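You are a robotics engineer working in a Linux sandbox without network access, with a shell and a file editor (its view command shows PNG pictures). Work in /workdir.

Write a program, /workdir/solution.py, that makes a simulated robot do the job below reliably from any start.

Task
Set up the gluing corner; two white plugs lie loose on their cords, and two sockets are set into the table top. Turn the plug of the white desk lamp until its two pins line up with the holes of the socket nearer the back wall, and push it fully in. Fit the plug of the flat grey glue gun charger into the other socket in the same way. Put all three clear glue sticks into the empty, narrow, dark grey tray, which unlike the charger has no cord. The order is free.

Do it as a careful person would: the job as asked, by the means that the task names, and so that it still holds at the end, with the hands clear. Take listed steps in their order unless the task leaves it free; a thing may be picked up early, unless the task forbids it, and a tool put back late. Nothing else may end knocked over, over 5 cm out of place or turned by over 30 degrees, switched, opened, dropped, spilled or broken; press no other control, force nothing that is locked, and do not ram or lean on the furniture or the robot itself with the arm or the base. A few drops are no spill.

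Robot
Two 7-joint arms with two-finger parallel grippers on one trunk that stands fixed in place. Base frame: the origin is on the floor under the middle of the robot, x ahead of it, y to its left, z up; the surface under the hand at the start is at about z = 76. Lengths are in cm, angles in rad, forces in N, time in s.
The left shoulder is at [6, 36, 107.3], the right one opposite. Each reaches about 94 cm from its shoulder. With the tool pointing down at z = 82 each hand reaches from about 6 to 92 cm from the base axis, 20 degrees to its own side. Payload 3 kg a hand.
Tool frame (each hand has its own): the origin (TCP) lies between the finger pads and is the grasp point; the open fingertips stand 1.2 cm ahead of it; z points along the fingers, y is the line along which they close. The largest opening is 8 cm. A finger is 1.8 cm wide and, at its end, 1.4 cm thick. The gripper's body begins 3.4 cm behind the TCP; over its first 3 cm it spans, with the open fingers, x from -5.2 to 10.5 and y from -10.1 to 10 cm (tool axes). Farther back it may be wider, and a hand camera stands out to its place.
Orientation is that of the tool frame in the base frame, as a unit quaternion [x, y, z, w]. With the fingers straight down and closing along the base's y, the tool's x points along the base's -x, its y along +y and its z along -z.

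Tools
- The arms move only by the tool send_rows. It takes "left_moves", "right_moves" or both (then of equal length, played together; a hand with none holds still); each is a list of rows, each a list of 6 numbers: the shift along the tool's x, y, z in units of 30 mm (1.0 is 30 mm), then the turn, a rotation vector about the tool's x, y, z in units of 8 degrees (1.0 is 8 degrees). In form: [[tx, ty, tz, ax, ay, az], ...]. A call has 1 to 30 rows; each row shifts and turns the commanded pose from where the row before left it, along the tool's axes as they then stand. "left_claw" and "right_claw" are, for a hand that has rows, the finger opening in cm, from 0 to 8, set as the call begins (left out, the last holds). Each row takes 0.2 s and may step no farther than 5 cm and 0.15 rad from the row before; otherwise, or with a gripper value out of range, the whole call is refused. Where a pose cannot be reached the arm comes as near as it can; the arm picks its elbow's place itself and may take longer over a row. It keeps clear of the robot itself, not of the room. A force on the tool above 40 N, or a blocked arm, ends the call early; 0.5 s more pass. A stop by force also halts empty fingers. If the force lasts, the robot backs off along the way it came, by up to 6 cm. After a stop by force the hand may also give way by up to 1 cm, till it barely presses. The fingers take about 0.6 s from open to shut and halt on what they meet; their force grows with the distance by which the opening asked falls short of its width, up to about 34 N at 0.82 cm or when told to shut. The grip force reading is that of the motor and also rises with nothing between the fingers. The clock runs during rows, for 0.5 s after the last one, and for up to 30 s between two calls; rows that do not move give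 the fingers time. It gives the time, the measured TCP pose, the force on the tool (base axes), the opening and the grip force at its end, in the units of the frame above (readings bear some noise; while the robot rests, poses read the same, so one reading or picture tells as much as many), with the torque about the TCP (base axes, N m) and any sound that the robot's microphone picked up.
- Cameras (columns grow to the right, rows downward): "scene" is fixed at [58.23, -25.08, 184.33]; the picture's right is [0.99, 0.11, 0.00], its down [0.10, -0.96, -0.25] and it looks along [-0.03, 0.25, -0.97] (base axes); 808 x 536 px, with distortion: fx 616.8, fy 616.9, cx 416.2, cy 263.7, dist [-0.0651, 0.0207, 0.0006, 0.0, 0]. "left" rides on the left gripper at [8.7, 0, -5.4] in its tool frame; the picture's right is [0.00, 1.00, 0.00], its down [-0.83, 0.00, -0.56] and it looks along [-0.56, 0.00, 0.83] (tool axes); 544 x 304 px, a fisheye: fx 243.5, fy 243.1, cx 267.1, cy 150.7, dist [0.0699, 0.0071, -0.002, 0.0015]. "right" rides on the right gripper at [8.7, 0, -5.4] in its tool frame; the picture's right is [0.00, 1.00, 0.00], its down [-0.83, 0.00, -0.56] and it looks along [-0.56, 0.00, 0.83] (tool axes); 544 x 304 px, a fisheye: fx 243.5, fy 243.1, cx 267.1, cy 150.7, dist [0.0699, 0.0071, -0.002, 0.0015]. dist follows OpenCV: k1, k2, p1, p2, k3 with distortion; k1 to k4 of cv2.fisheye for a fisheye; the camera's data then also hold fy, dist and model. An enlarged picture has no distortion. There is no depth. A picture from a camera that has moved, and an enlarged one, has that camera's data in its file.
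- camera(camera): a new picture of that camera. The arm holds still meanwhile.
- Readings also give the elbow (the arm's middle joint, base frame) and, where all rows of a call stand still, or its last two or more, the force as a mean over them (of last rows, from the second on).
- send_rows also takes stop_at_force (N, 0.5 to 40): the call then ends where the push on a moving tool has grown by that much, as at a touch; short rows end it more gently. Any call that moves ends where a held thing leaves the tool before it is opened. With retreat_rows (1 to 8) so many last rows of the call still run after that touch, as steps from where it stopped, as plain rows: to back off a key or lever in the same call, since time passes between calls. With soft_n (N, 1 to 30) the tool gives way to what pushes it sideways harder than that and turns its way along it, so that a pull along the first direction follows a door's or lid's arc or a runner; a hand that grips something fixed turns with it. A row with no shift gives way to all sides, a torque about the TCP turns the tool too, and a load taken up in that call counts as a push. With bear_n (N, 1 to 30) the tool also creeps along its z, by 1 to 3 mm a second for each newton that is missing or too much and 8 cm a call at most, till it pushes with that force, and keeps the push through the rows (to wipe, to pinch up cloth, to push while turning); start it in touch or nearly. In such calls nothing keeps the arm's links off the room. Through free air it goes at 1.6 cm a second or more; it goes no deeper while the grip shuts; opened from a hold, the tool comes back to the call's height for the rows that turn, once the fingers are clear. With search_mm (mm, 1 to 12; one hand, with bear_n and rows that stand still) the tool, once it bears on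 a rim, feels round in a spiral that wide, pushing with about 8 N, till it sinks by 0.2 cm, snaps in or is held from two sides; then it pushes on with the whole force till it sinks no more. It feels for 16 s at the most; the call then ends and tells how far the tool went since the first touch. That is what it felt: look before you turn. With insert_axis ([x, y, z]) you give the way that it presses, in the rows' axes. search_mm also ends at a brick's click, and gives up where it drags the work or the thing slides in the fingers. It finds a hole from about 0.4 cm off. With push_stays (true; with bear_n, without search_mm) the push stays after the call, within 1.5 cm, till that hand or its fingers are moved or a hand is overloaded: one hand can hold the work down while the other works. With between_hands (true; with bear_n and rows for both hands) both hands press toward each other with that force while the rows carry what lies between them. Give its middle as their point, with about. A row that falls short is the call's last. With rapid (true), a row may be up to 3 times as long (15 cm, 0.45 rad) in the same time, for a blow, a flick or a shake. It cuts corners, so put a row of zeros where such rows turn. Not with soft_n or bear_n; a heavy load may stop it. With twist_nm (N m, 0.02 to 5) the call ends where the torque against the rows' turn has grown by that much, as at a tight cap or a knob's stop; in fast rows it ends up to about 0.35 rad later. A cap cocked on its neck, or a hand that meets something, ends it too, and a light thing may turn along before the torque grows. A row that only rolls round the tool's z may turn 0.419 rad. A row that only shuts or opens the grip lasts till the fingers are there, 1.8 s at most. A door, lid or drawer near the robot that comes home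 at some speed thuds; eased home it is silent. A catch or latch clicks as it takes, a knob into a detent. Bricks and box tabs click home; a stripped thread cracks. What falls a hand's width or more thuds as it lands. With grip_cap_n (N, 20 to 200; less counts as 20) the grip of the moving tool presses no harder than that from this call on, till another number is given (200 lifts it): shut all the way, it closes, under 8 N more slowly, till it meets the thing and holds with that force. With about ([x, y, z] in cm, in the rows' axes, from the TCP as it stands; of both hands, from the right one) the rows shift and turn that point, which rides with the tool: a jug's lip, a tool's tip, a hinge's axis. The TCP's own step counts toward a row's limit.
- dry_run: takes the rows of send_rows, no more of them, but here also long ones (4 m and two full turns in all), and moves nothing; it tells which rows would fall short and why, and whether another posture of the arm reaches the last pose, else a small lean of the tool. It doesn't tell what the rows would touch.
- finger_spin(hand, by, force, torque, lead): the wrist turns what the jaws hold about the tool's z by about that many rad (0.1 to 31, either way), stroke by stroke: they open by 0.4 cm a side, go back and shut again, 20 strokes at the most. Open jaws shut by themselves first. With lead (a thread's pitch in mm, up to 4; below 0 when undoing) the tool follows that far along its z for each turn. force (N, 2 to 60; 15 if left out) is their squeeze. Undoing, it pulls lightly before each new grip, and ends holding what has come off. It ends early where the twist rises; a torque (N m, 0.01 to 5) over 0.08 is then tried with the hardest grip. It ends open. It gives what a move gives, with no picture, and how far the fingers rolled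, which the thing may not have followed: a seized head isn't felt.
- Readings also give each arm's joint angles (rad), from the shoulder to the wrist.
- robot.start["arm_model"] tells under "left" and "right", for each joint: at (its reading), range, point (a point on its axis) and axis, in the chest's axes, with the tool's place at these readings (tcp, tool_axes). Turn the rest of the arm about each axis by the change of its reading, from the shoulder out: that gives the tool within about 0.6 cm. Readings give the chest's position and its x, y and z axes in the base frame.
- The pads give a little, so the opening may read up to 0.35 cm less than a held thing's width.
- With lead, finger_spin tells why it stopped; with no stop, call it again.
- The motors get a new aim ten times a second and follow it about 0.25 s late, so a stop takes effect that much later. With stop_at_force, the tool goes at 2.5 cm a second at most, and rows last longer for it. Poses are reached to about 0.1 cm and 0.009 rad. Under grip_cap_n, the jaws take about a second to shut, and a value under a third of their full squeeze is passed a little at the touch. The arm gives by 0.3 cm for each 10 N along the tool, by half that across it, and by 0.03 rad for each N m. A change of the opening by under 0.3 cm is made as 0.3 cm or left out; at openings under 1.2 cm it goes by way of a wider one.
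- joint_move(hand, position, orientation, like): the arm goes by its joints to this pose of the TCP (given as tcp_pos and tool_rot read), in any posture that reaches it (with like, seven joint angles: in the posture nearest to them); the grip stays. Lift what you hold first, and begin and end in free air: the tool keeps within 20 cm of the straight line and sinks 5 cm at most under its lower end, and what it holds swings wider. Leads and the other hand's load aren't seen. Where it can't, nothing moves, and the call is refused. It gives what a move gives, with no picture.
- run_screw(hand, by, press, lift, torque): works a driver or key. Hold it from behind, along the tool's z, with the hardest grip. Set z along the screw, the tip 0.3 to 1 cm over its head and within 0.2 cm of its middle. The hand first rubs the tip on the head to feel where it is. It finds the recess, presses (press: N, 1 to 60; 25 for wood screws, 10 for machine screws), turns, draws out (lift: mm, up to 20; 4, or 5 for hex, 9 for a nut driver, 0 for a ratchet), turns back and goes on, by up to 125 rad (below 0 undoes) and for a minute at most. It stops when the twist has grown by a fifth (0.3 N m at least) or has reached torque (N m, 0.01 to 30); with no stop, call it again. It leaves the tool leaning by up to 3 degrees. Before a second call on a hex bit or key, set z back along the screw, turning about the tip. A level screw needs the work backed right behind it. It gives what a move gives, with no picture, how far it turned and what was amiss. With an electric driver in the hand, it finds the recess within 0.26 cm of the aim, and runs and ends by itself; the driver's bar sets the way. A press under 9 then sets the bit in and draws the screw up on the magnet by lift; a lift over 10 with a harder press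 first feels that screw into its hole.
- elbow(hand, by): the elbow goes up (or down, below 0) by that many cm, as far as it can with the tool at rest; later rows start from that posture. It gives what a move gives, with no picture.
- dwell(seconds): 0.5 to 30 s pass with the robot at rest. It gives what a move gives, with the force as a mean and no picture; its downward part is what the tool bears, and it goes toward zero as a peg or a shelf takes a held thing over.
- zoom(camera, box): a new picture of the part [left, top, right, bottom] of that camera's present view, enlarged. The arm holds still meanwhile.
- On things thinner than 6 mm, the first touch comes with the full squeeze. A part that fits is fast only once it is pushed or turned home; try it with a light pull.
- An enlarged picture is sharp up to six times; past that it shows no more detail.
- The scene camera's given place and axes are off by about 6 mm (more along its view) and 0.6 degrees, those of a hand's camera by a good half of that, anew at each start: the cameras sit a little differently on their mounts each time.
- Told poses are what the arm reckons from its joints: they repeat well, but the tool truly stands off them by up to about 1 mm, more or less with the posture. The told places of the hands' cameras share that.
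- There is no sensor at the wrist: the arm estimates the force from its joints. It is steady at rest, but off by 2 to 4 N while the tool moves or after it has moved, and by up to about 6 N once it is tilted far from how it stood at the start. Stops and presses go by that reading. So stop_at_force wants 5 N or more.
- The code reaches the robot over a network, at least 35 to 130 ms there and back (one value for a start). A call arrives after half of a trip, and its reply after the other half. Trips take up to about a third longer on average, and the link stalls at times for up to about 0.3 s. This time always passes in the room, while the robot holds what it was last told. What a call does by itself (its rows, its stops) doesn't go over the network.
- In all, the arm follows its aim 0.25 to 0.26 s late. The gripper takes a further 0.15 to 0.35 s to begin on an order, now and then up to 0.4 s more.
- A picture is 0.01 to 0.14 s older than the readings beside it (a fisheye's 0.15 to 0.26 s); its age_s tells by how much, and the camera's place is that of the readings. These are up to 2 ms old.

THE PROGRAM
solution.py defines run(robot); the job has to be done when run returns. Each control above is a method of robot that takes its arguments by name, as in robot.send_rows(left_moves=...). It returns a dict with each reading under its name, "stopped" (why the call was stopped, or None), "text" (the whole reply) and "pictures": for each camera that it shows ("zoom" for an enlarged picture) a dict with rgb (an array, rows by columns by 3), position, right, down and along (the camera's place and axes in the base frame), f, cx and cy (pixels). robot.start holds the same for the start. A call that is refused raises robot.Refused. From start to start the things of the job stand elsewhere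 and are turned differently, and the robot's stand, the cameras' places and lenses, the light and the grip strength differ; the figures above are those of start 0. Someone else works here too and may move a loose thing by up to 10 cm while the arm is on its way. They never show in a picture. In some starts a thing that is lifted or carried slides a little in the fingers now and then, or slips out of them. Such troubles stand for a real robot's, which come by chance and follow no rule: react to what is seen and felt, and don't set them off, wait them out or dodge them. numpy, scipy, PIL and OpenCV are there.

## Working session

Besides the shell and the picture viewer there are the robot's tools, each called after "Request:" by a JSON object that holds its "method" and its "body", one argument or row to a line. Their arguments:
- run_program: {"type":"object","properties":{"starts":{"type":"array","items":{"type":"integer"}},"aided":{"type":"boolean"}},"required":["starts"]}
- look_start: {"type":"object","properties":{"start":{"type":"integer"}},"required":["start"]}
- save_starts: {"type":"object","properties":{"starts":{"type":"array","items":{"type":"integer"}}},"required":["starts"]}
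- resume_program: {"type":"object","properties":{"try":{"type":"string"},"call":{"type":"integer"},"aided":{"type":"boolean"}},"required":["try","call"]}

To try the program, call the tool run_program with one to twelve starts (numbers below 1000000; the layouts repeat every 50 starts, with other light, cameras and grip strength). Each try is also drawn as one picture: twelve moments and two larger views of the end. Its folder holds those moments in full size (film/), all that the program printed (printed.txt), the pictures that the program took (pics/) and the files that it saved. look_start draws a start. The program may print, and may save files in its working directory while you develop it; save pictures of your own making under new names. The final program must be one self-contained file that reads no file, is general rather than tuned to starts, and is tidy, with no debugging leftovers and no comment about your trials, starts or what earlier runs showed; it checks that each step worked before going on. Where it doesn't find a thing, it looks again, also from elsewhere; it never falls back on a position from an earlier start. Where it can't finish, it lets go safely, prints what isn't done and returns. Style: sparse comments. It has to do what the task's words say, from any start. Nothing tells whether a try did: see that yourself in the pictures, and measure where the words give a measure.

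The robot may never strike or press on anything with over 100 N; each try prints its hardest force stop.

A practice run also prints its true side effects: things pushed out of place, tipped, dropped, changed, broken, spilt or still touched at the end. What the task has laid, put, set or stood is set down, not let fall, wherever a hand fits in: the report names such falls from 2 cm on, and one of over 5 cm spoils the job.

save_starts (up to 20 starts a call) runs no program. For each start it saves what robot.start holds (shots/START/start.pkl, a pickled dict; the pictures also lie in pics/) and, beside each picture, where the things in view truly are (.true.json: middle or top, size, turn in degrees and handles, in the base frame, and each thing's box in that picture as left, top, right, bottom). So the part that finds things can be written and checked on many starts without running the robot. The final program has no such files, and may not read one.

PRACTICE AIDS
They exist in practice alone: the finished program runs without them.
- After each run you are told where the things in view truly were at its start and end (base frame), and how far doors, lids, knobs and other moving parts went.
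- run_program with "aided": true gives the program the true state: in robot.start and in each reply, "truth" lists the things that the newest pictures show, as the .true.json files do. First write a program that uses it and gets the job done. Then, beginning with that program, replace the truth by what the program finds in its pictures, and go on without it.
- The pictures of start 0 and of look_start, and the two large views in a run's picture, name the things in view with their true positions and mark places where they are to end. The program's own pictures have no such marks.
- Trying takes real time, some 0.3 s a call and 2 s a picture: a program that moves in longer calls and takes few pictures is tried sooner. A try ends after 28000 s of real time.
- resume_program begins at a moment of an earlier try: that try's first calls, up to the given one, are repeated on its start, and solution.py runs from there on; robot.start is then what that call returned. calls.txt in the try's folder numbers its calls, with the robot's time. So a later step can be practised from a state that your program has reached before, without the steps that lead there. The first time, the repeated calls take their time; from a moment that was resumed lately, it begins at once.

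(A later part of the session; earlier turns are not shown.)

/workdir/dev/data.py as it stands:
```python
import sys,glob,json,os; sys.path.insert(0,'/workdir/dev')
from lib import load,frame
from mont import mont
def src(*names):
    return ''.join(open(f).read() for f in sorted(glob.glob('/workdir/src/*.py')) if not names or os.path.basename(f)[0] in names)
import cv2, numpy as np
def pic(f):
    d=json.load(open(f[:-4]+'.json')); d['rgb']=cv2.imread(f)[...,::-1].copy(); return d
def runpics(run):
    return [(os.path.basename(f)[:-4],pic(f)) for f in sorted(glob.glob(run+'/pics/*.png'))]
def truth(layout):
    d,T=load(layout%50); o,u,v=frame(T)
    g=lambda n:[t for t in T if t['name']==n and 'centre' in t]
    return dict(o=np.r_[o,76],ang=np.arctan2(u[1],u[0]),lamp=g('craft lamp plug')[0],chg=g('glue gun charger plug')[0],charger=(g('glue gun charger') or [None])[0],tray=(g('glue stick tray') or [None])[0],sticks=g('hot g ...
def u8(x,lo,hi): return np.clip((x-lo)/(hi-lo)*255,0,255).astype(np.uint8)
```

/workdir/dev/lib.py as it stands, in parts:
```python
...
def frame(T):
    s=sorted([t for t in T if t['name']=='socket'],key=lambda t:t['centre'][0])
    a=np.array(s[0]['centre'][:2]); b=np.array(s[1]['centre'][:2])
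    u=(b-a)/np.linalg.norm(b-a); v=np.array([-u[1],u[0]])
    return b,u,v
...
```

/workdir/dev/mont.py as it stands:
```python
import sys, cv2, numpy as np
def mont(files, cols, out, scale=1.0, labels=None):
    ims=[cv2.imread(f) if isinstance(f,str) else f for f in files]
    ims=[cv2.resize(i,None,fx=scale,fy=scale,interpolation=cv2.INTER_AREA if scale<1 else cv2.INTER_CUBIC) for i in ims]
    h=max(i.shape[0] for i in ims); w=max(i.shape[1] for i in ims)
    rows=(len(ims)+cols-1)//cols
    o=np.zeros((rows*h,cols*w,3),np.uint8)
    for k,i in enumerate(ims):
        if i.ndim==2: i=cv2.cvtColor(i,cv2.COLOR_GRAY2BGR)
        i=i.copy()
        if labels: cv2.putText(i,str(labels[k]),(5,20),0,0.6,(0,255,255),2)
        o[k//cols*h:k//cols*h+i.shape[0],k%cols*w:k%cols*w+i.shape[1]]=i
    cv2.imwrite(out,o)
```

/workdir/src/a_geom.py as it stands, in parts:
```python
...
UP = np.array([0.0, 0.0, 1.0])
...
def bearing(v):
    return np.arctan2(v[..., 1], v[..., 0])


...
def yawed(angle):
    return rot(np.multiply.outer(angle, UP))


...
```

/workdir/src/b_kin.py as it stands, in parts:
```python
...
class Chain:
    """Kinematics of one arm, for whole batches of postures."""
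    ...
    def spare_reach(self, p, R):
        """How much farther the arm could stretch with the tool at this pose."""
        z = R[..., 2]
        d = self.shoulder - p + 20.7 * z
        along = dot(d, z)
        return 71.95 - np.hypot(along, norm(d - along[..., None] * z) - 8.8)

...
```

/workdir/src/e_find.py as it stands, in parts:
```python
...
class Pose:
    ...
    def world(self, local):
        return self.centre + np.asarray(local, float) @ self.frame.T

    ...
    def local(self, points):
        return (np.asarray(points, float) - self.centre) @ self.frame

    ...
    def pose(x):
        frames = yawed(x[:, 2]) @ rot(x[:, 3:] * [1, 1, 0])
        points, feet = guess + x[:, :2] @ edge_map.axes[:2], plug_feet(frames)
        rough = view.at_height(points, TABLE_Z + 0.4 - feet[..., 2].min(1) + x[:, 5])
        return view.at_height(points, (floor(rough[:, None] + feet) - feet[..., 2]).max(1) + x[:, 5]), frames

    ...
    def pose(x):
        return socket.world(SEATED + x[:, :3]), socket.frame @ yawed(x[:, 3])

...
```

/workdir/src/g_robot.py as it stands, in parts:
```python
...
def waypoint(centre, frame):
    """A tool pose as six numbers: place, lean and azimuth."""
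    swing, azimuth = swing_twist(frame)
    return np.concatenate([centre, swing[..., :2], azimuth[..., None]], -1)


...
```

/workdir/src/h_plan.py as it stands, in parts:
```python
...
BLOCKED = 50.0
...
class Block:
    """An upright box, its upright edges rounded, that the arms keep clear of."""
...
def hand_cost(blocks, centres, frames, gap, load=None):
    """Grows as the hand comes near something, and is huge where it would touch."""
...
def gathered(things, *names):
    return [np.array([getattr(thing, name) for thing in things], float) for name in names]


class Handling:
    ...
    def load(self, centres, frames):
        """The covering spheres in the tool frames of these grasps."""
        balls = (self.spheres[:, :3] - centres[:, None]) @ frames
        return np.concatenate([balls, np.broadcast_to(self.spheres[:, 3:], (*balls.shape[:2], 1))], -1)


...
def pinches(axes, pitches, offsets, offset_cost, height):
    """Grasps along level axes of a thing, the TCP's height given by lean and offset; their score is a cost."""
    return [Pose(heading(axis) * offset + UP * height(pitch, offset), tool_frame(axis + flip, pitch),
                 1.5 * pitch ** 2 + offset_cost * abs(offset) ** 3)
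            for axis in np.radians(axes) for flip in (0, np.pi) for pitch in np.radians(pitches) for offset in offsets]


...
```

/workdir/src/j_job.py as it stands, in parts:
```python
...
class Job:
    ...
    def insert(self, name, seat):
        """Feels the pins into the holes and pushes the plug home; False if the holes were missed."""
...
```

```bash
cd /workdir && ls runs/087_start720 runs/087_start720/pics && cat > dev/t22.py <<'E'
import sys,pickle; sys.path.insert(0,'/workdir/dev')
from data import *
exec(src()); note=dump=check=lambda *a,**k:None
np.set_printoptions(precision=2,suppress=True,linewidth=150)
D=pickle.load(open('/workdir/runs/087_start720/st.pkl','rb'))
st=truth(0)['start']
class A: pass
a=A(); a.chain=Chain(st['arm_model']['right'],np.array(st['chest position'])); a.joints=D['joints']; a.pose=Pose(*D['pose']); a.point=waypoint(a.pose.centre,a.pose.frame); a.gap=D['gap']; a.side=-1; a.name='right'
blocks=[Block(Pose(c,f),-h,h,r) for c,f,h,r in D['blocks']]
seat=Pose(*D['seat']); path=D['path']
print(seat.centre,np.degrees(seat.yaw),'outlet',seat.local(D['outlet']),a.chain.shoulder)
for b in blocks: print(b.pose.centre,b.half)
for k in range(1,len(path)-1):
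    bit=Pose(path[k]+1.5*UP,yawed(bearing(path[k+1]-path[k-1])))
    out=[]
    for ax in (-90,-75,-60,-45,-30,0,30,45,60,75):
        G=pinches([ax],(0,20,32,42,52),[0],0.0,lambda *_:0.0)
        c,f=gathered(G,'centre','frame'); c,f=bit.world(c),bit.frame@f
        sp=a.chain.spare_reach(c-1.5*UP,f); hc=hand_cost(blocks,c,f,3.6)
        out.append("%5.1f"%(sp[hc<BLOCKED].max(initial=-9)))
    print(k,seat.local(path[k]),"%4.0f"%np.degrees(bit.yaw),' '.join(out))
E
python3 dev/t22.py
```

```text
runs/087_start720:
calls.txt
dump.pkl
film
film.png
log.txt
pics
printed.txt
solution.py
st.pkl

runs/087_start720/pics:
185_scene.json
185_scene.png
186_left.json
186_left.png
187_right.json
187_right.png
188_scene.json
188_scene.png
189_zoom.json
189_zoom.png
190_scene.json
190_scene.png
191_zoom.json
191_zoom.png
192_zoom.json
192_zoom.png
193_zoom.json
193_zoom.png
194_zoom.json
194_zoom.png
195_zoom.json
195_zoom.png
196_zoom.json
196_zoom.png
197_zoom.json
197_zoom.png
[ 94.7 -23.9  78.1] -88.79999999999998 outlet [-17.19  -3.76  -1.5 ] [  6.   -36.02 107.31]
[113.95 -23.5  124.4 ] [ 10.75 100.    52.5 ]
[ 82.4  -81.42  57.9 ] [23.5  42.75 31.  ]
[ 95.42 -58.39  96.9 ] [ 9.  15.5 20. ]
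[89.53 32.   82.9 ] [12. 19.  7.]
[36.79 40.4  82.5 ] [2.85 6.5  6.6 ]
[36.95 32.7  86.25] [1.85 2.2  2.85]
[ 94.7 -23.9  76.4] [4.2 4.2 0.5]
[ 75.2  -24.31  76.4 ] [4.2 4.2 0.5]
[90.57  1.22 77.5 ] [8.  8.  1.5]
[90.57  1.22 97.  ] [ 1.6  1.6 21. ]
[ 85.17  15.41 115.  ] [ 7.5 17.5  6. ]
[43.52 -4.3  77.  ] [6.5 3.  0.9]
[ 75.6  -24.39  77.28] [1.8 2.4 2.1]
[ 94.3  -23.91  77.8 ] [1.8 2.4 2.1]
1 [-3.04  0.1  -1.1 ] -269  -9.0  -9.0  -9.0  -9.0  -9.0  -9.0  -9.0  -9.0  -9.0  -9.0
2 [-3.54  0.1  -1.1 ] -269  -9.0  -9.0  -9.0  -9.0  -9.0  -9.0  -9.0  -9.0  -9.0  -9.0
3 [-4.04  0.1  -1.1 ] -269  -9.0  -9.0  -9.0  -9.0  -9.0  -9.0  -9.0  -9.0  -9.0  -9.0
4 [-4.54  0.1  -1.1 ] -263  -9.0  -9.0  -9.0  -9.0  -9.0  -9.0  -6.6  -9.0  -9.0  -9.0
5 [-5.03  0.   -1.1 ] -252  -9.0  -9.0  -9.0  -9.0  -9.0  -9.0  -3.8  -9.0  -9.0  -9.0
6 [-5.5  -0.19 -1.1 ] -246  -9.0  -9.0  -5.6  -9.0  -9.0  -8.7  -2.8  -1.2  -9.0  -9.0
7 [-5.96 -0.39 -1.1 ] -246  -4.1  -4.6  -5.5  -9.0  -9.0  -8.6  -2.7  -1.1  -4.3  -4.0
8 [-6.42 -0.58 -1.1 ] -246  -1.8  -2.4  -3.6  -9.0  -9.0  -8.5  -2.7  -1.0  -0.5  -1.6
9 [-6.88 -0.78 -1.1 ] -246  -0.6  -1.2  -3.4  -6.5  -9.0  -8.5  -2.6  -0.9  -0.4  -0.4
10 [-7.34 -0.97 -1.1 ] -246  -0.5  -1.0  -2.3  -6.3  -9.0  -8.5  -2.6  -0.9  -0.3  -0.3
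11 [-7.8  -1.17 -1.1 ] -246  -0.4  -0.9  -2.2  -6.2  -9.0  -8.4  -2.5  -0.8  -0.2  -0.2
12 [-8.26 -1.36 -1.1 ] -246  -0.3  -0.8  -2.0  -6.1  -9.0  -8.4  -2.5  -0.7  -0.1  -0.1
13 [-8.72 -1.56 -1.1 ] -246  -0.2  -0.7  -1.9  -6.0  -7.5  -8.3  -2.4  -0.7   0.0  -0.0
14 [-9.18 -1.75 -1.1 ] -246  -0.1  -0.6  -1.8  -3.4  -6.7  -8.3  -2.4  -0.6   0.1   0.1
15 [-9.64 -1.95 -1.1 ] -246  -0.0  -0.5  -1.7  -3.2  -6.6  -8.3  -2.4  -0.5   0.2   0.2
16 [-10.1   -2.14  -1.1 ] -246   0.0  -0.4  -1.5  -3.1  -6.5  -8.2  -2.3  -0.5   0.2   0.2
17 [-10.56  -2.34  -1.1 ] -246   0.1  -0.3  -1.4  -3.0  -6.1  -8.2  -2.8  -0.4   0.3   0.3
18 [-11.02  -2.53  -1.1 ] -246   0.2  -0.2  -1.3  -2.8  -5.9  -8.2  -3.6  -0.4   0.4   0.4
19 [-11.48  -2.72  -1.1 ] -246   0.3  -0.1  -0.6  -2.7  -5.8  -8.1  -3.6  -0.3   0.5   0.5
20 [-11.94  -2.92  -1.1 ] -246   0.4  -0.0  -0.5  -2.6  -5.7  -8.1  -5.0  -0.3   0.5   0.5
21 [-12.4   -3.11  -1.1 ] -246   0.6   0.5  -0.4  -2.4  -5.5  -8.0  -5.0  -8.6   0.6   0.6
22 [-12.86  -3.31  -1.1 ] -246   0.7   0.6  -0.3  -2.3  -5.4  -8.0  -5.0  -8.5   0.6   0.7
23 [-13.32  -3.5   -1.1 ] -252   0.7   0.8   0.3  -1.3  -4.2  -8.5  -5.4  -8.5  -9.0   0.8
24 [-13.81  -3.6   -1.1 ] -257  -9.0   0.7   0.6  -0.6  -3.2  -8.4  -6.1  -8.5  -9.0  -9.0
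25 [-14.3  -3.7  -1.1] -257  -9.0  -9.0  -3.2  -0.6  -3.2  -8.4  -6.1  -9.0  -9.0  -9.0
26 [-14.79  -3.8   -1.1 ] -263  -9.0  -9.0  -9.0  -8.6  -1.8  -7.7  -8.6  -9.0  -9.0  -9.0
27 [-15.29  -3.8   -1.1 ] -269  -9.0  -9.0  -9.0  -9.0  -8.7  -6.7  -9.0  -9.0  -9.0  -9.0
28 [-15.79  -3.8   -1.1 ]   85  -9.0  -9.0  -9.0  -9.0  -9.0  -5.6  -9.0  -9.0  -9.0  -9.0
```

View /workdir/runs/087_start720/pics/197_zoom.png

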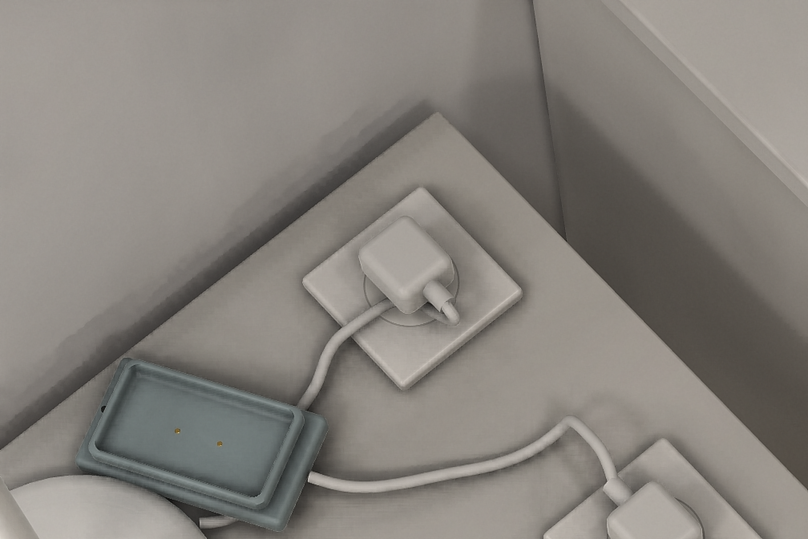

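```bash
cd /workdir; sed -n '/def endings/,/def moved/p' src/i_scene.py; sed -n 90,144p src/f_cord.py
```

```text
    def endings(self, name, shoulder):
        """The ways to seat a plug, straight or by a detour, rated by where its cord and its device come to lie."""
        plug, socket, cord = self.plugs[name], self.sockets[name], self.cord(name)
        blocks, endings = self.blocks(name + " plug", "charger"), []
        places = [socket.world(far * heading(k * np.pi / 6)) for far in (7, 13, 19, 25, 32) for k in range(12)]
        places = [place for place in places if self.vacant(blocks, place, 3.5) and norm((place - shoulder)[:2]) < 81]
        places.insert(0, (plug.centre + socket.centre) / 2)
        vias = [(x, y, ahead) for ahead in (0, -1, 1, -2, 2) for x, y, _ in places]
        vias = np.array(vias if name == "charger" else vias[:1])
        globals()["DEBUG"] = cord, [], []  # dbg
        for quarter in (np.pi / 2, -np.pi / 2):
            for way in goals_at(plug, Pose(socket.world(SEATED), socket.frame @ yawed(quarter))):
                legs = vias - [*plug.centre[:2], -way.turn / 2], [*socket.centre[:2], way.turn / 2] - vias
                trail = cord.carry(*legs)
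                swing = np.ptp(np.broadcast_arrays(0, legs[0][:, 2], way.turn), axis=0)
                detour = sum(norm(leg[:, :2]) for leg in legs) - norm(sum(legs)[:, :2])
                costs = self.upset(name, cord, trail) + self.clutter(name, cord, trail, way) + np.abs(vias[:, 2])
                costs += 0.05 * swing ** 2 + 6 * np.maximum(swing - 3.5, 0) + 0.1 * detour + 2 * (detour > 0.01)
                courses = np.c_[np.r_[[DIRECT[:3]], vias[1:]], self.hops(name, cord, trail)]
                if courses[0, 4]:
                    courses[0, 2] = 0.3 * way.turn
                DEBUG[1].append(trail), DEBUG[2].append(costs)  # dbg
                note("ending", round(np.degrees(way.turn)), costs[0], costs.min(), self.table.local(vias[costs.argmin()])[:2], courses[costs.argmin(), 2:]) if costs.min() < 40 else 0  # dbg
                endings += [Ending(Pose(way.centre, way.frame, 1.0), costs[k], plug, way.turn, courses[k])
                            for k in {0, costs[:len(places)].argmin(), costs.argmin()}]
        least = min(ending.cost for ending in endings)
        return [ending._replace(cost=ending.cost - least) for ending in endings if ending.cost < least + 35]

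    def drag(self, name, plug):
        """How far the cord would have to drag its device for the plug to stand at this pose."""
        outlet = self.outlet(name)
        return 0.0 if outlet is None else max(norm(plug.world([0, -5.3, 0]) - outlet) + 2.5 - CORD_LENGTH[name], 0)

    def bare(self, points):
        """Where nothing known lies on the table."""
        free = self.on_table(points, 1.0)
        things = [(self.tray, TRAY_HALF), (self.devices.get("charger"), CHARGER_HALF)]
        things += [(plug, PLUG_HALF + 1) for plug in self.plugs.values()]
        things += [(socket, PLATE_HALF) for socket in self.sockets.values()]
        for thing, half in things:
            if thing:
                free &= flat_gap(thing, half, points) > 0.7
        if "lamp" in self.devices:
            free &= norm((points - self.devices["lamp"].centre)[..., :2]) > 9.5
        cords = np.concatenate([np.zeros((1, 3)), *self.cords.values()])
        return free & (cKDTree(cords[:, :2]).query(points[..., :2], distance_upper_bound=2)[0] > 1.2)

    def sticks_in(self, top, views, count, known=()):
        """Likely sticks lying in a top view, the surest first."""
        sticks, boxes = [], [box for box in (self.tray, self.devices.get("charger")) if box]
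        for guess in (*known, *stick_candidates(top, self.bare(top.grid()), np.radians(np.arange(0, 180, 2.5)), count)):
            stick = fit_stick(views.showing(guess.centre, 7), guess)
            line = stick.world(np.outer(np.arange(-4, 5), [1, 0, 0]))
            stick.score *= min(guess.score / 0.55, 1) * min(self.bare(line).mean() + 0.35, 1) * 0.7 ** self.doubt(stick)
            if any(flat_gap(box, TRAY_HALF, line).max() < 2.4 for box in boxes):
                stick.score *= 0.5
            sticks.append(stick)
        note("sticks", [(self.table.local(s.centre)[:2].round(1).tolist(), round(float(s.score), 2)) for s in sticks])  # dbg
        return sorted((stick for stick in sticks if stick.score > 0.45), key=lambda stick: -stick.score)

    def read_rim(self, views):
        """Finds the end of a stick that lies on the tray's rim."""
        self.perched = None
        if self.tray:
            view = views.showing(self.tray.centre, 7.5, 0.045)
            tray = fit_tray(view, self.tray, (0.5, 0.5))
            self.perched = perched_end(view, tray) if tray.score > 0.5 else None

    def read_sticks(self, views, least):
        top = table_view(views, self.table, TABLE_Z + STICK_RADIUS, 0.1, (-76, -24), (-12, 64))
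        self.sticks = [stick for stick in self.sticks_in(top, views, 8) if stick.score > least]


        self.lengths, self.rest = norm(links), np.r_[plug.centre[:2], np.unwrap(bearing(links))][None]
        self.friction = friction
        ends = self.ends(self.rest)
        for growth in [max((CORD_LENGTH[name] - 1.5) / along[-1], 1) ** 0.125] * 8:
            self.lengths[1:-1] *= growth
            self.rest = self.settle(self.rest, ends, [self.HELD] * 2)

    def joints(self, states):
        first = np.insert(states[..., None, :2], 2, TABLE_Z + 0.5, -1)
        return np.cumsum(np.concatenate([first, self.lengths[:, None] * heading(states[..., 2:])], -2), -2)

    def ends(self, states):
        return np.concatenate([self.joints(states)[:, [0, -1], :2], states[:, [2, -1], None]], 2)

    def winding(self, trail):
        """How far the cord runs round its plug in the end, counted from the sleeve."""
        joints = self.joints(trail)
        angles = np.unwrap(bearing(joints[:, :, -2] - joints[:, :, 0]), axis=0) - trail[:, :, 2]
        return self.wound + angles[-1] - angles[0]

    def strain(self, states):
        return norm(np.diff((states - self.rest)[..., 2:])) ** 2

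    def settle(self, states, ends, frictions):
        """Lets the chain spring back as far as friction at its ends allows."""
        size, scale = states.shape[1], np.array([[1, 1, 1.5], [1, 1, 3.5]])
        bend = np.diff(np.eye(size)[2:], axis=0)
        spring, damping = bend.T @ bend, np.diag(0.3 * (np.arange(size) > 1))
        J = np.zeros((len(states), 2, 3, size))
        J[:, :, [0, 1], [0, 1]] = J[:, 0, 2, 2] = J[:, 1, 2, -1] = 1
        for _ in range(6):
            error = (ends - self.ends(states)) * scale
            weight = np.sqrt(np.minimum(frictions / (norm(error) + 0.05), 10))[..., None]
            J[:, 1, :2, 2:] = inv(self.lengths[:, None] * heading(states[:, 2:] + np.pi / 2)[..., :2])
            A = (J * (scale * weight)[..., None]).reshape(-1, 6, size)
            pull = turned(inv(A), (error * weight).reshape(-1, 6)) - (states - self.rest) @ spring
            states = states + np.linalg.solve(inv(A) @ A + spring + damping, pull[..., None])[..., 0]
        return states

    def carry(self, *legs):
        """The states that the chain goes through while the plug is shifted and turned, leg by leg."""
        trail = [np.repeat(self.rest, len(legs[0]), 0)]
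        plug = self.ends(trail[0])[:, 0]
        for move in np.repeat(legs, 20, 0) / 20:
            plug = plug + move
            ends = np.stack([plug, self.ends(trail[-1])[:, 1]], 1)
            trail.append(self.settle(trail[-1], ends, [self.HELD, self.friction]))
        return np.array(trail)

    def relax(self, states, *frictions):
        for _ in range(10):
            states = self.settle(states, self.ends(states), frictions)
        return states
```

```bash
cd /workdir && for d in runs/*_start*; do s=${d##*start}; l=$((10#$s % 50)); case $l in 1|5|18|20|32) echo "$l $d $(test -f $d/log.txt && wc -l < $d/log.txt) $(tr '\n' ';' < $d/printed.txt | cut -c1-150)";; esac; done | sort -n -s -k1,1; sed -n '/def cord(self/,/def endings/p' src/i_scene.py; cat dev/rp.py | head -40
```

```text
1 runs/008_start101  side 231.57852359100528 [2 2] [223.19323985 210.09724935];2.40 times; it has an f, cx and cy of its own (539, 808, 3);2.44 times; it has an f, cx and 
1 runs/023_start301 139 Setback (lamp): no grasp was found;Setback (lamp): no grasp was found;Setback (lamp): no grasp was found;Setback (lamp): no grasp was found;Setback (l
1 runs/030_start501  Setback (sticks): the glue stick is not where it was;
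1 runs/052_start601 282 
1 runs/071_start651 134 Setback (lamp): the cord cannot be reached;Setback (lamp): the cord cannot be reached;Setback (lamp): the cord cannot be reached;Setback (lamp): the c
1 runs/073_start651 235 Setback (lamp): the pins do not find the holes;Setback (lamp): the fingers came down on something;Setback (lamp): the fingers came down on something;S
1 runs/074_start651  clock: 275.3;left_tcp_pos: [39.96, 48.04, 106.03];left_tool_rot: [-0.129, 0.992, 0.0, -0.002];left_ft_force: [0.7, 2.5, -0.3];left_wrist_torque: [-0.2
1 runs/075_start651 272 
1 runs/076_start701  Setback (lamp): the thing slipped out;Setback (charger): the thing slipped out;Setback (lamp): the thing cannot be carried there in this grasp;Setback
1 runs/077_start701 217 Setback (lamp): the thing cannot be carried there in this grasp;
1 runs/078_start701 64 Not done: the lamp's plug is not in its socket;Not done: the charger's plug is not in its socket;
5 runs/009_start105  
5 runs/015_start5 175 Setback (lamp): the thing cannot be carried there in this grasp;Setback (lamp): the thing cannot be carried there in this grasp;Setback (lamp): the pl
5 runs/016_start5 283 Setback (lamp): the pins do not find the holes;Setback (lamp): the plug does not go fully in;Setback (lamp): no grasp was found;Setback (lamp): the pl
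5 runs/023_start305 444 Setback (lamp): the plug does not go fully in;Setback (lamp): the plug does not go fully in;Setback (lamp): the plug does not go fully in;Setback (lam
5 runs/039_start305 436 Setback (lamp): the cord cannot be reached;Setback (lamp): the cord cannot be reached;Setback (lamp): the cord cannot be reached;Setback (lamp): the c
5 runs/040_start305 39 Setback (lamp): the thing cannot be carried there in this grasp;["the lamp's plug is not in its socket"];
5 runs/042_start305 31 Setback (lamp): the thing cannot be carried there in this grasp;["the lamp's plug is not in its socket"];
5 runs/043_start305 6 
5 runs/045_start405 428 Setback (lamp): the cord cannot be reached;Setback (lamp): the thing slipped or was held back;Setback (lamp): the plug stands on its cord;Setback (lam
5 runs/051_start505 350 Setback (lamp): the cord cannot be reached;Setback (lamp): the plug stands on its cord;Setback (lamp): the plug stands on its cord;
5 runs/060_start605 614 Setback (charger): the thing slipped out;Setback (lamp): the thing cannot be carried there in this grasp;Setback (lamp): the thing cannot be carried t
5 runs/063_start605 377 Setback (lamp): the cord cannot be reached;Setback (lamp): the cord cannot be reached;Setback (lamp): the plug stands on its cord;Setback (lamp): the 
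5 runs/064_start605 3 there is no clear way for the arm;
5 runs/065_start605 6 
5 runs/066_start605 384 Setback (lamp): the thing cannot be carried there in this grasp;Setback (lamp): the plug stands on its cord;Setback (lamp): the cord cannot be reached
5 runs/075_start655 299 Setback (lamp): the cord cannot be reached;Setback (lamp): the plug stands on its cord;
5 runs/076_start705  Setback (lamp): the cord cannot be reached;Setback (lamp): the thing was held back;Setback (lamp): the thing slipped out;Setback (lamp): the cord cann
5 runs/077_start705 572 Setback (lamp): the thing cannot be carried there in this grasp;Setback (lamp): the thing cannot be carried there in this grasp;Setback (lamp): the th
5 runs/079_start655 410 Setback (sticks): the glue stick is not where it was;Setback (lamp): the plug does not go fully in;Setback (sticks): the glue stick is not where it wa
18 runs/009_start118  
18 runs/025_start418 139 Setback (lamp): no grasp was found;Setback (lamp): no grasp was found;Setback (lamp): no grasp was found;Setback (lamp): no grasp was found;Setback (l
18 runs/031_start418 191 Setback (lamp): the plug is not where it was;Setback (lamp): neither the plug nor its cord can be reached;Setback (lamp): neither the plug nor its cor
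18 runs/034_start418 277 Setback (lamp): the plug is not where it was;Setback (lamp): the plug is not squarely in the fingers;Setback (lamp): the plug is not where it was;Setb
18 runs/041_start368 127 
18 runs/045_start468 302 Setback (lamp): the plug is not squarely in the fingers;Setback (lamp): the plug is not where it was;Setback (lamp): the plug stands on its cord;Setba
18 runs/046_start518 237 Setback (charger): the cord cannot be reached;Setback (charger): the thing slipped or was held back;Setback (lamp): the plug is not where it was;Setba
18 runs/060_start618 243 Setback (lamp): there is no clear way for the arm;Setback (lamp): there is no clear way for the arm;Setback (lamp): the arm met something on its way;S
18 runs/061_start618 272 Setback (lamp): something lies on the socket;Setback (lamp): the plug is not where it was;Setback (lamp): the plug is not where it was;Setback (lamp):
18 runs/075_start668 315 Setback (lamp): the thing slipped out;Setback (lamp): the thing slipped out;Setback (lamp): the cord cannot be reached;Setback (lamp): the thing canno
18 runs/080_start718  Setback (lamp): the cord cannot be reached;
20 runs/009_start120  
20 runs/023_start320 452 Setback (charger): the plug does not go fully in;Setback (charger): the plug is not where it was;Setback (lamp): the plug is not squarely in the finge
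20 runs/041_start370 672 Setback (charger): there is no clear way for the arm;Setback (lamp): the pins do not find the holes;Setback (charger): the plug does not go fully in;S
20 runs/045_start420 458 Setback (charger): the thing slipped or was held back;Setback (lamp): the thing cannot be carried there in this grasp;Setback (charger): the cord cann
20 runs/060_start620 334 Setback (charger): the thing is stuck;Setback (lamp): the cord cannot be reached;Setback (lamp): the thing is stuck;Setback (lamp): the thing slipped 
20 runs/063_start620 602 Setback (lamp): the cord cannot be reached;Setback (lamp): the cord cannot be reached;Setback (lamp): the cord cannot be reached;Setback (lamp): the t
20 runs/066_start620 270 Setback (lamp): the plug does not go fully in;Setback (lamp): the thing slipped out;Setback (lamp): the plug is not squarely in the fingers;
20 runs/067_start620 3 there is no clear way for the arm;
20 runs/068_start620 12 
20 runs/069_start620 10 
20 runs/070_start620 6 
20 runs/080_start720  Setback (lamp): the plug does not go fully in;Setback (lamp): the thing was held back;Setback (lamp): the thing cannot be carried there in this grasp;
20 runs/084_start720 6 Traceback (most recent call last):;  File "<frozen runpy>", line 203, in _run_module_as_main;  File "<frozen runpy>", line 88, in _run_code;  File "/o
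20 runs/085_start720 6 Traceback (most recent call last):;  File "<frozen runpy>", line 203, in _run_module_as_main;  File "<frozen runpy>", line 88, in _run_code;  File "/o
20 runs/086_start720 10 the cord cannot be reached;
20 runs/087_start720 3 
32 runs/023_start332 140 Setback (lamp): no grasp was found;Setback (lamp): no grasp was found;Setback (lamp): no grasp was found;Setback (lamp): no grasp was found;Setback (l
32 runs/028_start432 230 Setback (lamp): neither the plug nor its cord can be reached;Setback (lamp): the plug is not where it was;Setback (lamp): the plug is not where it was
32 runs/029_start432 16 
32 runs/041_start382 184 Setback (lamp): the cord cannot be reached;Setback (lamp): the plug is not where it was;Setback (lamp): the plug is not where it was;Setback (lamp): t
32 runs/045_start482 245 Setback (lamp): the cord cannot be reached;Setback (lamp): the thing cannot be carried there in this grasp;Setback (lamp): the thing cannot be carried
32 runs/060_start632 408 Setback (lamp): the cord cannot be reached;Setback (lamp): the cord cannot be reached;Setback (lamp): the cord cannot be reached;Setback (lamp): the c
32 runs/075_start682 342 Setback (lamp): the cord cannot be reached;Setback (lamp): the fingers came down on something;
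    def cord(self, name):
        """The model of a plug's cord; where its device is unknown, the cord is taken to run straight."""
        plug = self.plugs[name]
        behind = Pose(plug.world([0, -CORD_LENGTH[name] - 8, 0]), plug.frame @ yawed(np.pi / 2))
        device = self.devices.get(name, behind)
        return Cord(name, plug, self.cords[name], device, FRICTION[name] + 0.05 * self.tangled(name))

    def upset(self, name, cord, trail):
        """The cost of where a cord drags or pushes its device on these ways."""
        joints = cord.joints(trail)
        device = joints[:, :, -1]
        moved = norm(device - device[0]).max(0)
        if name not in self.devices or name == "lamp":
            return (name in self.devices) * 3 * np.maximum(moved - 0.5, 0)
        discs = device[:, :, None] + (joints[:, :, -2] - device)[:, :, None] * np.array([[-0.45], [0], [0.45]])
        sink = lambda gaps, room: np.maximum(room - gaps.min(-1), 0)
        cost = 0.12 * moved + 12 * cord.folded * np.maximum(cord.strain(trail).max(0) - 0.8, 0)
        for block in self.blocks(name, name + " plug"):
            depth = sink(block.distance(discs), CHARGER_HALF[1])
            cost += 2.5 * (depth.max(0) - depth[0])
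        inset = self.table.local(device)[..., 1] + 8
        for room, weight in ((11, 1.2), (6, 6.0)):
            cost += weight * np.maximum(min(inset[0, 0], room) - inset.min(0), 0)
        crept = cord.joints(cord.relax(trail[-1], cord.HELD, 0.3 * cord.friction))[:, -1]
        cost += 2.5 * np.clip(-self.table.local(crept)[:, 1], 0, 12)
        wanted = [(self.sockets[name].centre, 2.5)]
        if not self.seated("lamp") and "lamp" in self.plugs:
            swept = sink(norm((joints[:, :, -8:-1] - self.plugs["lamp"].centre)[..., :2]), 4.5)
            cost += 4 * (swept.max(0) - swept[0])
            wanted += [(self.sockets["lamp"].centre, 2.5), (self.plugs["lamp"].centre, 1.0)]
            wanted += [(point, 0.15) for point in self.cords["lamp"][::6]]
        return cost + sum(weight * sink(norm((discs[-1] - place)[..., :2]), 8) for place, weight in wanted)

    def clutter(self, name, cord, trail, seat):
        """The cost of where a cord comes to lie on these ways to a seat."""
        joints, other = cord.joints(trail[-1]), OTHER[name]
        line = np.concatenate(np.linspace(joints[:, 2:-2], joints[:, 3:-1], 3, endpoint=False), 1)
        costs = 1.5 * cord.strain(trail[-1]) + snag(seat, line) + 8 * np.maximum(np.abs(cord.winding(trail)) - 2.8, 0)
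        for jammed, device in self.jams:
            if norm(jammed.world(SLEEVE_END) - seat.world(SLEEVE_END)) < 3:
                costs += 25 * np.clip(1.2 - norm((joints[:, -1] - device)[:, :2]) / 15, 0.2, 1)
        if self.seated(other):
            hooked = self.tangled(name) and seat.local(self.sockets[other].centre)[1] > 0
            return costs + hooked * (15 if self.jams else 28)
        costs += 3 * np.clip(1 - flat_gap(self.sockets[other], PLUG_HALF, line).min(1) / 2, 0, 1) ** 2
        return costs + 15 * np.clip(1 - self.cord_gap(other, line, 20).min(1) / 4, 0, 1)

    def hops(self, name, cord, trail):
        """Extra heights that take the charger's cord over the lamp's plug, or let a folded cord clear the pins."""
        if name == "lamp" and cord.folded:
            span = norm((self.plugs[name].world(SLEEVE_END) - self.outlet(name))[:2])
            return [[np.clip(np.sqrt(max(CORD_LENGTH[name] ** 2 - span ** 2, 0)) - 7.5, 0, 6), 6]]
        if name == "lamp" or "lamp" not in self.plugs:
            return np.zeros((trail.shape[1], 2))
        gaps = norm((cord.joints(trail) - self.plugs["lamp"].centre)[..., :2]).min(2)
        return np.outer(self.tangled(name) * (gaps.min(0) < np.minimum(gaps[0] - 1, 2)), [7.5, 0])

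    def endings(self, name, shoulder):
# helpers to re-plan from a recorded survey
from t_end import *
def job(run,k):
    r=list(records('*'+run,['survey']))[k]; J=Job(FR(truth(r.start)['start'])); J.scene=r.scene
    return J,r.scene,r
def say(pl,S):
    return 'NONE' if not pl else '%.1f p%d o%.1f t%d e%.0f%s'%(pl.cost,np.degrees(np.arcsin(pl.grasp.frame[2,0])),norm(pl.grasp.centre[:2]),np.degrees(pl.goal.turn),pl.goal.ending.cost if pl.goal.ending else -1,(' PIVOT' if pl.goal.facing.any() else '')+(' VIA' if not np.isnan(pl.goal.via[0]) else '')+(' FETCH %s'%S.table.local(pl.goal.centre)[:2].round() if not pl.goal.ending else '')+(' skew %d'%np.degrees(pl.skew) if pl.skew else ''))
```

```bash
cd /workdir && for r in 060_start620 063_start620 066_start620 075_start655 077_start705 079_start655; do echo "== $r"; grep -E "STEP|SETBACK|pressed|press seen|strand|tug|\] end " runs/$r/log.txt | grep -v sticks | cut -c1-110 | tail -32; done
```

```text
== 060_start620
[19 12s] STEP charger
[26 49s] SETBACK the thing is stuck
[40 56s] STEP charger
[65 116s] end 1.84 [5.35 1.39 4.67] True
[78 128s] STEP lamp
[108 199s] end 1.01 [18.66 2.41 -0.13] False
[125 226s] pressed [0.10 0.08 0.70] False
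[128 229s] press seen [0.11 -0.10 0.84] 0.40
[139 237s] strand [[-2.77 0.19] [-4.27 0.19] [-5.72 -0.11] [-7.10 -0.69]]
[139 237s] SETBACK the cord cannot be reached
[148 237s] STEP lamp
[162 308s] SETBACK the thing is stuck
[173 317s] STEP lamp
[183 361s] SETBACK the thing slipped out
[196 371s] STEP lamp
[218 426s] STEP lamp
[223 457s] SETBACK the plug is not squarely in the fingers
[242 483s] STEP lamp
[247 513s] SETBACK the plug is not squarely in the fingers
[261 522s] STEP lamp
[291 590s] end 0.55 [18.87 3.55 -1.53] False
[308 617s] pressed [0.10 0.01 0.69] False
[311 619s] press seen [0.08 -0.08 0.77] 0.41
[322 627s] strand [[-2.77 0.19] [-4.27 0.19] [-5.76 0.09] [-7.17 -0.40]]
[322 627s] SETBACK the cord cannot be reached
[331 627s] STEP lamp
[345 696s] SETBACK the thing is stuck
== 063_start620
[168 286s] press seen [0.03 -0.04 0.68] 0.42
[179 294s] strand [[-2.77 0.19] [-4.26 0.29] [-5.75 0.19] [-7.11 -0.39]]
[179 294s] SETBACK the cord cannot be reached
[188 294s] STEP lamp
[209 362s] STEP lamp
[233 422s] STEP lamp
[269 496s] end 1.10 [12.38 2.68 0.24] False
[288 526s] pressed [0.25 -0.22 0.67] False
[291 528s] press seen [0.11 -0.12 0.52] 0.45
[301 535s] strand [[-2.76 0.29] [-4.23 0.59] [-5.68 0.29] [-7.06 -0.29]]
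[301 535s] SETBACK the cord cannot be reached
[316 573s] STEP lamp
[337 622s] STEP lamp
[358 670s] STEP lamp
[386 738s] STEP lamp
[395 778s] SETBACK the thing slipped out
[411 800s] STEP lamp
[447 872s] end 0.95 [27.70 4.27 -7.27] False
[464 903s] pressed [0.08 0.11 0.55] False
[467 906s] press seen [-0.52 -0.09 0.38] 0.49
[477 913s] strand [[2.73 0.00] [3.76 1.06] [4.87 2.06] [6.20 2.73]]
[477 913s] SETBACK the plug stands on its cord
[486 913s] STEP lamp
[517 999s] end 1.51 [23.01 4.33 -2.44] False
[535 1027s] pressed [0.09 0.11 0.44] False
[538 1030s] press seen [-0.00 -0.08 0.44] 0.48
[549 1038s] strand [[2.73 -0.59] [3.69 0.55] [4.58 1.75] [5.95 2.33]]
[549 1038s] SETBACK the plug stands on its cord
[558 1038s] STEP lamp
[580 1110s] end 1.34 [0.17 -0.40 6.15] False
[596 1136s] pressed [0.29 0.15 0.14] True
[599 1138s] press seen [0.00 -0.06 0.14] 0.47
== 066_start620
[19 12s] STEP charger
[43 69s] end 1.92 [5.41 3.08 5.29] True
[56 78s] STEP lamp
[77 138s] end 0.32 [1.54 1.58 -0.50] False
[101 179s] end 0.62 [17.50 3.69 0.38] False
[118 206s] pressed [0.23 0.20 1.36] False
[121 208s] press seen [0.18 0.13 0.87] 0.42
[132 216s] strand [[-1.77 -1.59] [-0.40 -2.17] [0.41 -3.43] [-0.29 -4.51]]
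[132 216s] tug [-4.02 -0.69 1.60] [-5.49 0.91 1.60] 8.11 148.00 -54.71
[140 250s] tugged 0.49
[158 274s] pressed [0.33 0.02 1.35] False
[161 277s] press seen [0.38 0.06 1.40] 0.41
[161 277s] SETBACK the plug does not go fully in
[172 285s] STEP lamp
[182 323s] SETBACK the thing slipped out
[195 332s] STEP lamp
[206 374s] SETBACK the plug is not squarely in the fingers
[216 380s] STEP lamp
[244 444s] end 1.80 [21.81 1.43 5.67] True
== 075_start655
[16 10s] STEP charger
[41 71s] end 1.87 [8.50 2.78 -0.02] True
[52 83s] STEP lamp
[82 148s] end 1.11 [6.41 1.39 4.39] False
[97 172s] pressed [0.14 -0.06 0.47] False
[100 174s] press seen [0.18 -0.14 0.57] 0.46
[108 181s] strand [[-2.71 0.09] [-4.09 0.67] [-5.54 0.97] [-6.99 0.67]]
[108 181s] SETBACK the cord cannot be reached
[115 181s] STEP lamp
[134 255s] STEP lamp
[153 304s] STEP lamp
[186 373s] end 1.24 [-1.82 -1.89 9.04] False
[203 400s] pressed [-0.27 0.09 0.27] False
[206 402s] press seen [-0.05 -0.07 0.16] 0.42
[215 410s] strand [[2.74 -2.67] [4.02 -3.43] [5.48 -3.72] [6.84 -3.15]]
[215 410s] SETBACK the plug stands on its cord
[222 410s] STEP lamp
[245 480s] end 1.37 [3.20 1.80 5.39] False
[259 501s] pressed [-0.12 -0.11 0.19] True
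[262 503s] press seen [-0.11 -0.04 0.02] 0.47
== 077_start705
[66 99s] STEP charger
[91 162s] end 1.82 [2.60 0.95 7.46] True
[101 173s] STEP lamp
[110 209s] SETBACK the thing cannot be carried there in this grasp
[123 224s] STEP lamp
[151 288s] SETBACK the thing cannot be carried there in this grasp
[158 295s] STEP lamp
[187 356s] end 0.45 [-2.98 -1.75 -1.79] False
[202 378s] end 0.37 [-3.75 -2.47 -1.52] False
[205 382s] SETBACK the thing cannot be carried there in this grasp
[223 410s] STEP lamp
[256 478s] end 1.18 [9.07 1.53 -1.29] False
[272 502s] pressed [0.01 0.05 0.44] False
[275 504s] press seen [0.01 0.06 0.39] 0.37
[283 512s] strand [[-2.76 0.11] [-4.17 0.60] [-5.62 0.90] [-7.06 0.50]]
[283 512s] SETBACK the cord cannot be reached
[289 512s] STEP lamp
[308 586s] STEP lamp
[327 643s] STEP lamp
[350 730s] SETBACK the glue stick is not where it was
[358 739s] STEP lamp
[384 810s] end 0.55 [7.24 1.43 -0.11] False
[399 838s] pressed [-1.06 -0.32 0.39] False
[402 840s] press seen [-0.38 -0.12 1.70] 0.12
[410 848s] strand [[2.77 1.76] [4.24 1.46] [5.72 1.27] [7.19 1.56]]
[410 848s] SETBACK the plug stands on its cord
[416 848s] STEP lamp
[449 936s] end 0.80 [36.51 8.82 -5.34] False
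[466 962s] pressed [-0.51 -0.39 1.10] False
[469 964s] press seen [-0.15 -0.03 1.12] 0.34
[477 973s] strand [[2.76 -2.49] [4.18 -2.88] [5.63 -2.59] [6.87 -1.74]]
[477 973s] SETBACK the plug stands on its cord
== 079_start655
[79 122s] SETBACK the glue stick is not where it was
[89 125s] STEP charger
[115 182s] end 1.93 [9.99 2.40 -4.80] True
[128 193s] STEP lamp
[156 252s] end 1.02 [-1.29 10.73 -5.46] False
[174 280s] pressed [0.05 -0.15 0.45] False
[177 282s] press seen [0.01 -0.10 0.31] 0.42
[189 290s] strand [[-2.71 0.09] [-4.09 0.67] [-5.54 0.97] [-6.99 0.67]]
[213 350s] pressed [-0.04 -0.19 0.56] False
[216 352s] press seen [0.08 -0.15 0.45] 0.45
[216 352s] SETBACK the plug does not go fully in
[227 360s] STEP lamp
[251 440s] SETBACK the glue stick is not where it was
[262 444s] STEP lamp
[286 510s] end 0.57 [9.22 3.03 -2.17] False
[303 540s] pressed [-0.84 -0.16 -0.09] False
[306 543s] press seen [-0.29 -0.38 1.56] 0.12
[318 551s] SETBACK the plug came out of the holes
[328 551s] STEP lamp
[331 603s] SETBACK the plug is not where it was
[348 627s] STEP lamp
[351 660s] SETBACK the plug is not where it was
[362 670s] STEP lamp
[365 703s] SETBACK the plug is not where it was
[376 712s] STEP lamp
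[379 744s] SETBACK the plug is not where it was
[391 754s] STEP lamp
[394 786s] SETBACK the plug is not where it was
```

```bash
cd /workdir/dev && cat ov.py && python3 ov.py 066_start620 4 && cp a.png /tmp/a620.png && python3 ov.py 079_start655 4 && cp a.png /tmp/a655.png; ls /workdir/dev/a.png /workdir/a.png
```

```text
# ov.py RUN cols [u0 u1 v0 v1]: rectified overhead views of each survey
from replay import *
run=glob.glob('/workdir/runs/'+sys.argv[1]+'*')[-1]; T=truth(int(run.split('start')[-1])); table=Pose(T['o'],yawed(T['ang']))
box=[float(a) for a in sys.argv[3:7]] or [-26,9,-10,25]
F=sorted(glob.glob(run+'/pics/*.png'),key=lambda f:int(os.path.basename(f).split('_')[0])); imgs=[]
for k,f in enumerate(F):
    if f.endswith('scene.png') and k>4:
        vs=[View(pic(g)) for g in F[k:k+7]]; vs=[v for v in vs if v.position[2]>150]
        if len(vs)<4: continue
        top=table_view(vs,table,77.5,0.09,box[:2],box[2:]); im=top.rgb[::-1,:,::-1].astype(float); m=np.median(im)
        imgs.append(label(np.clip((im-m)*2.2*120/m+140,0,255).astype(np.uint8).copy(),os.path.basename(f)[:-10],0.7))
c=int(sys.argv[2]); w=1560//c; sheet(imgs,c,(w,int(w*(box[3]-box[2])/(box[1]-box[0]))))
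/workdir/dev/a.pngls: cannot access '/workdir/a.png': No such file or directory
```

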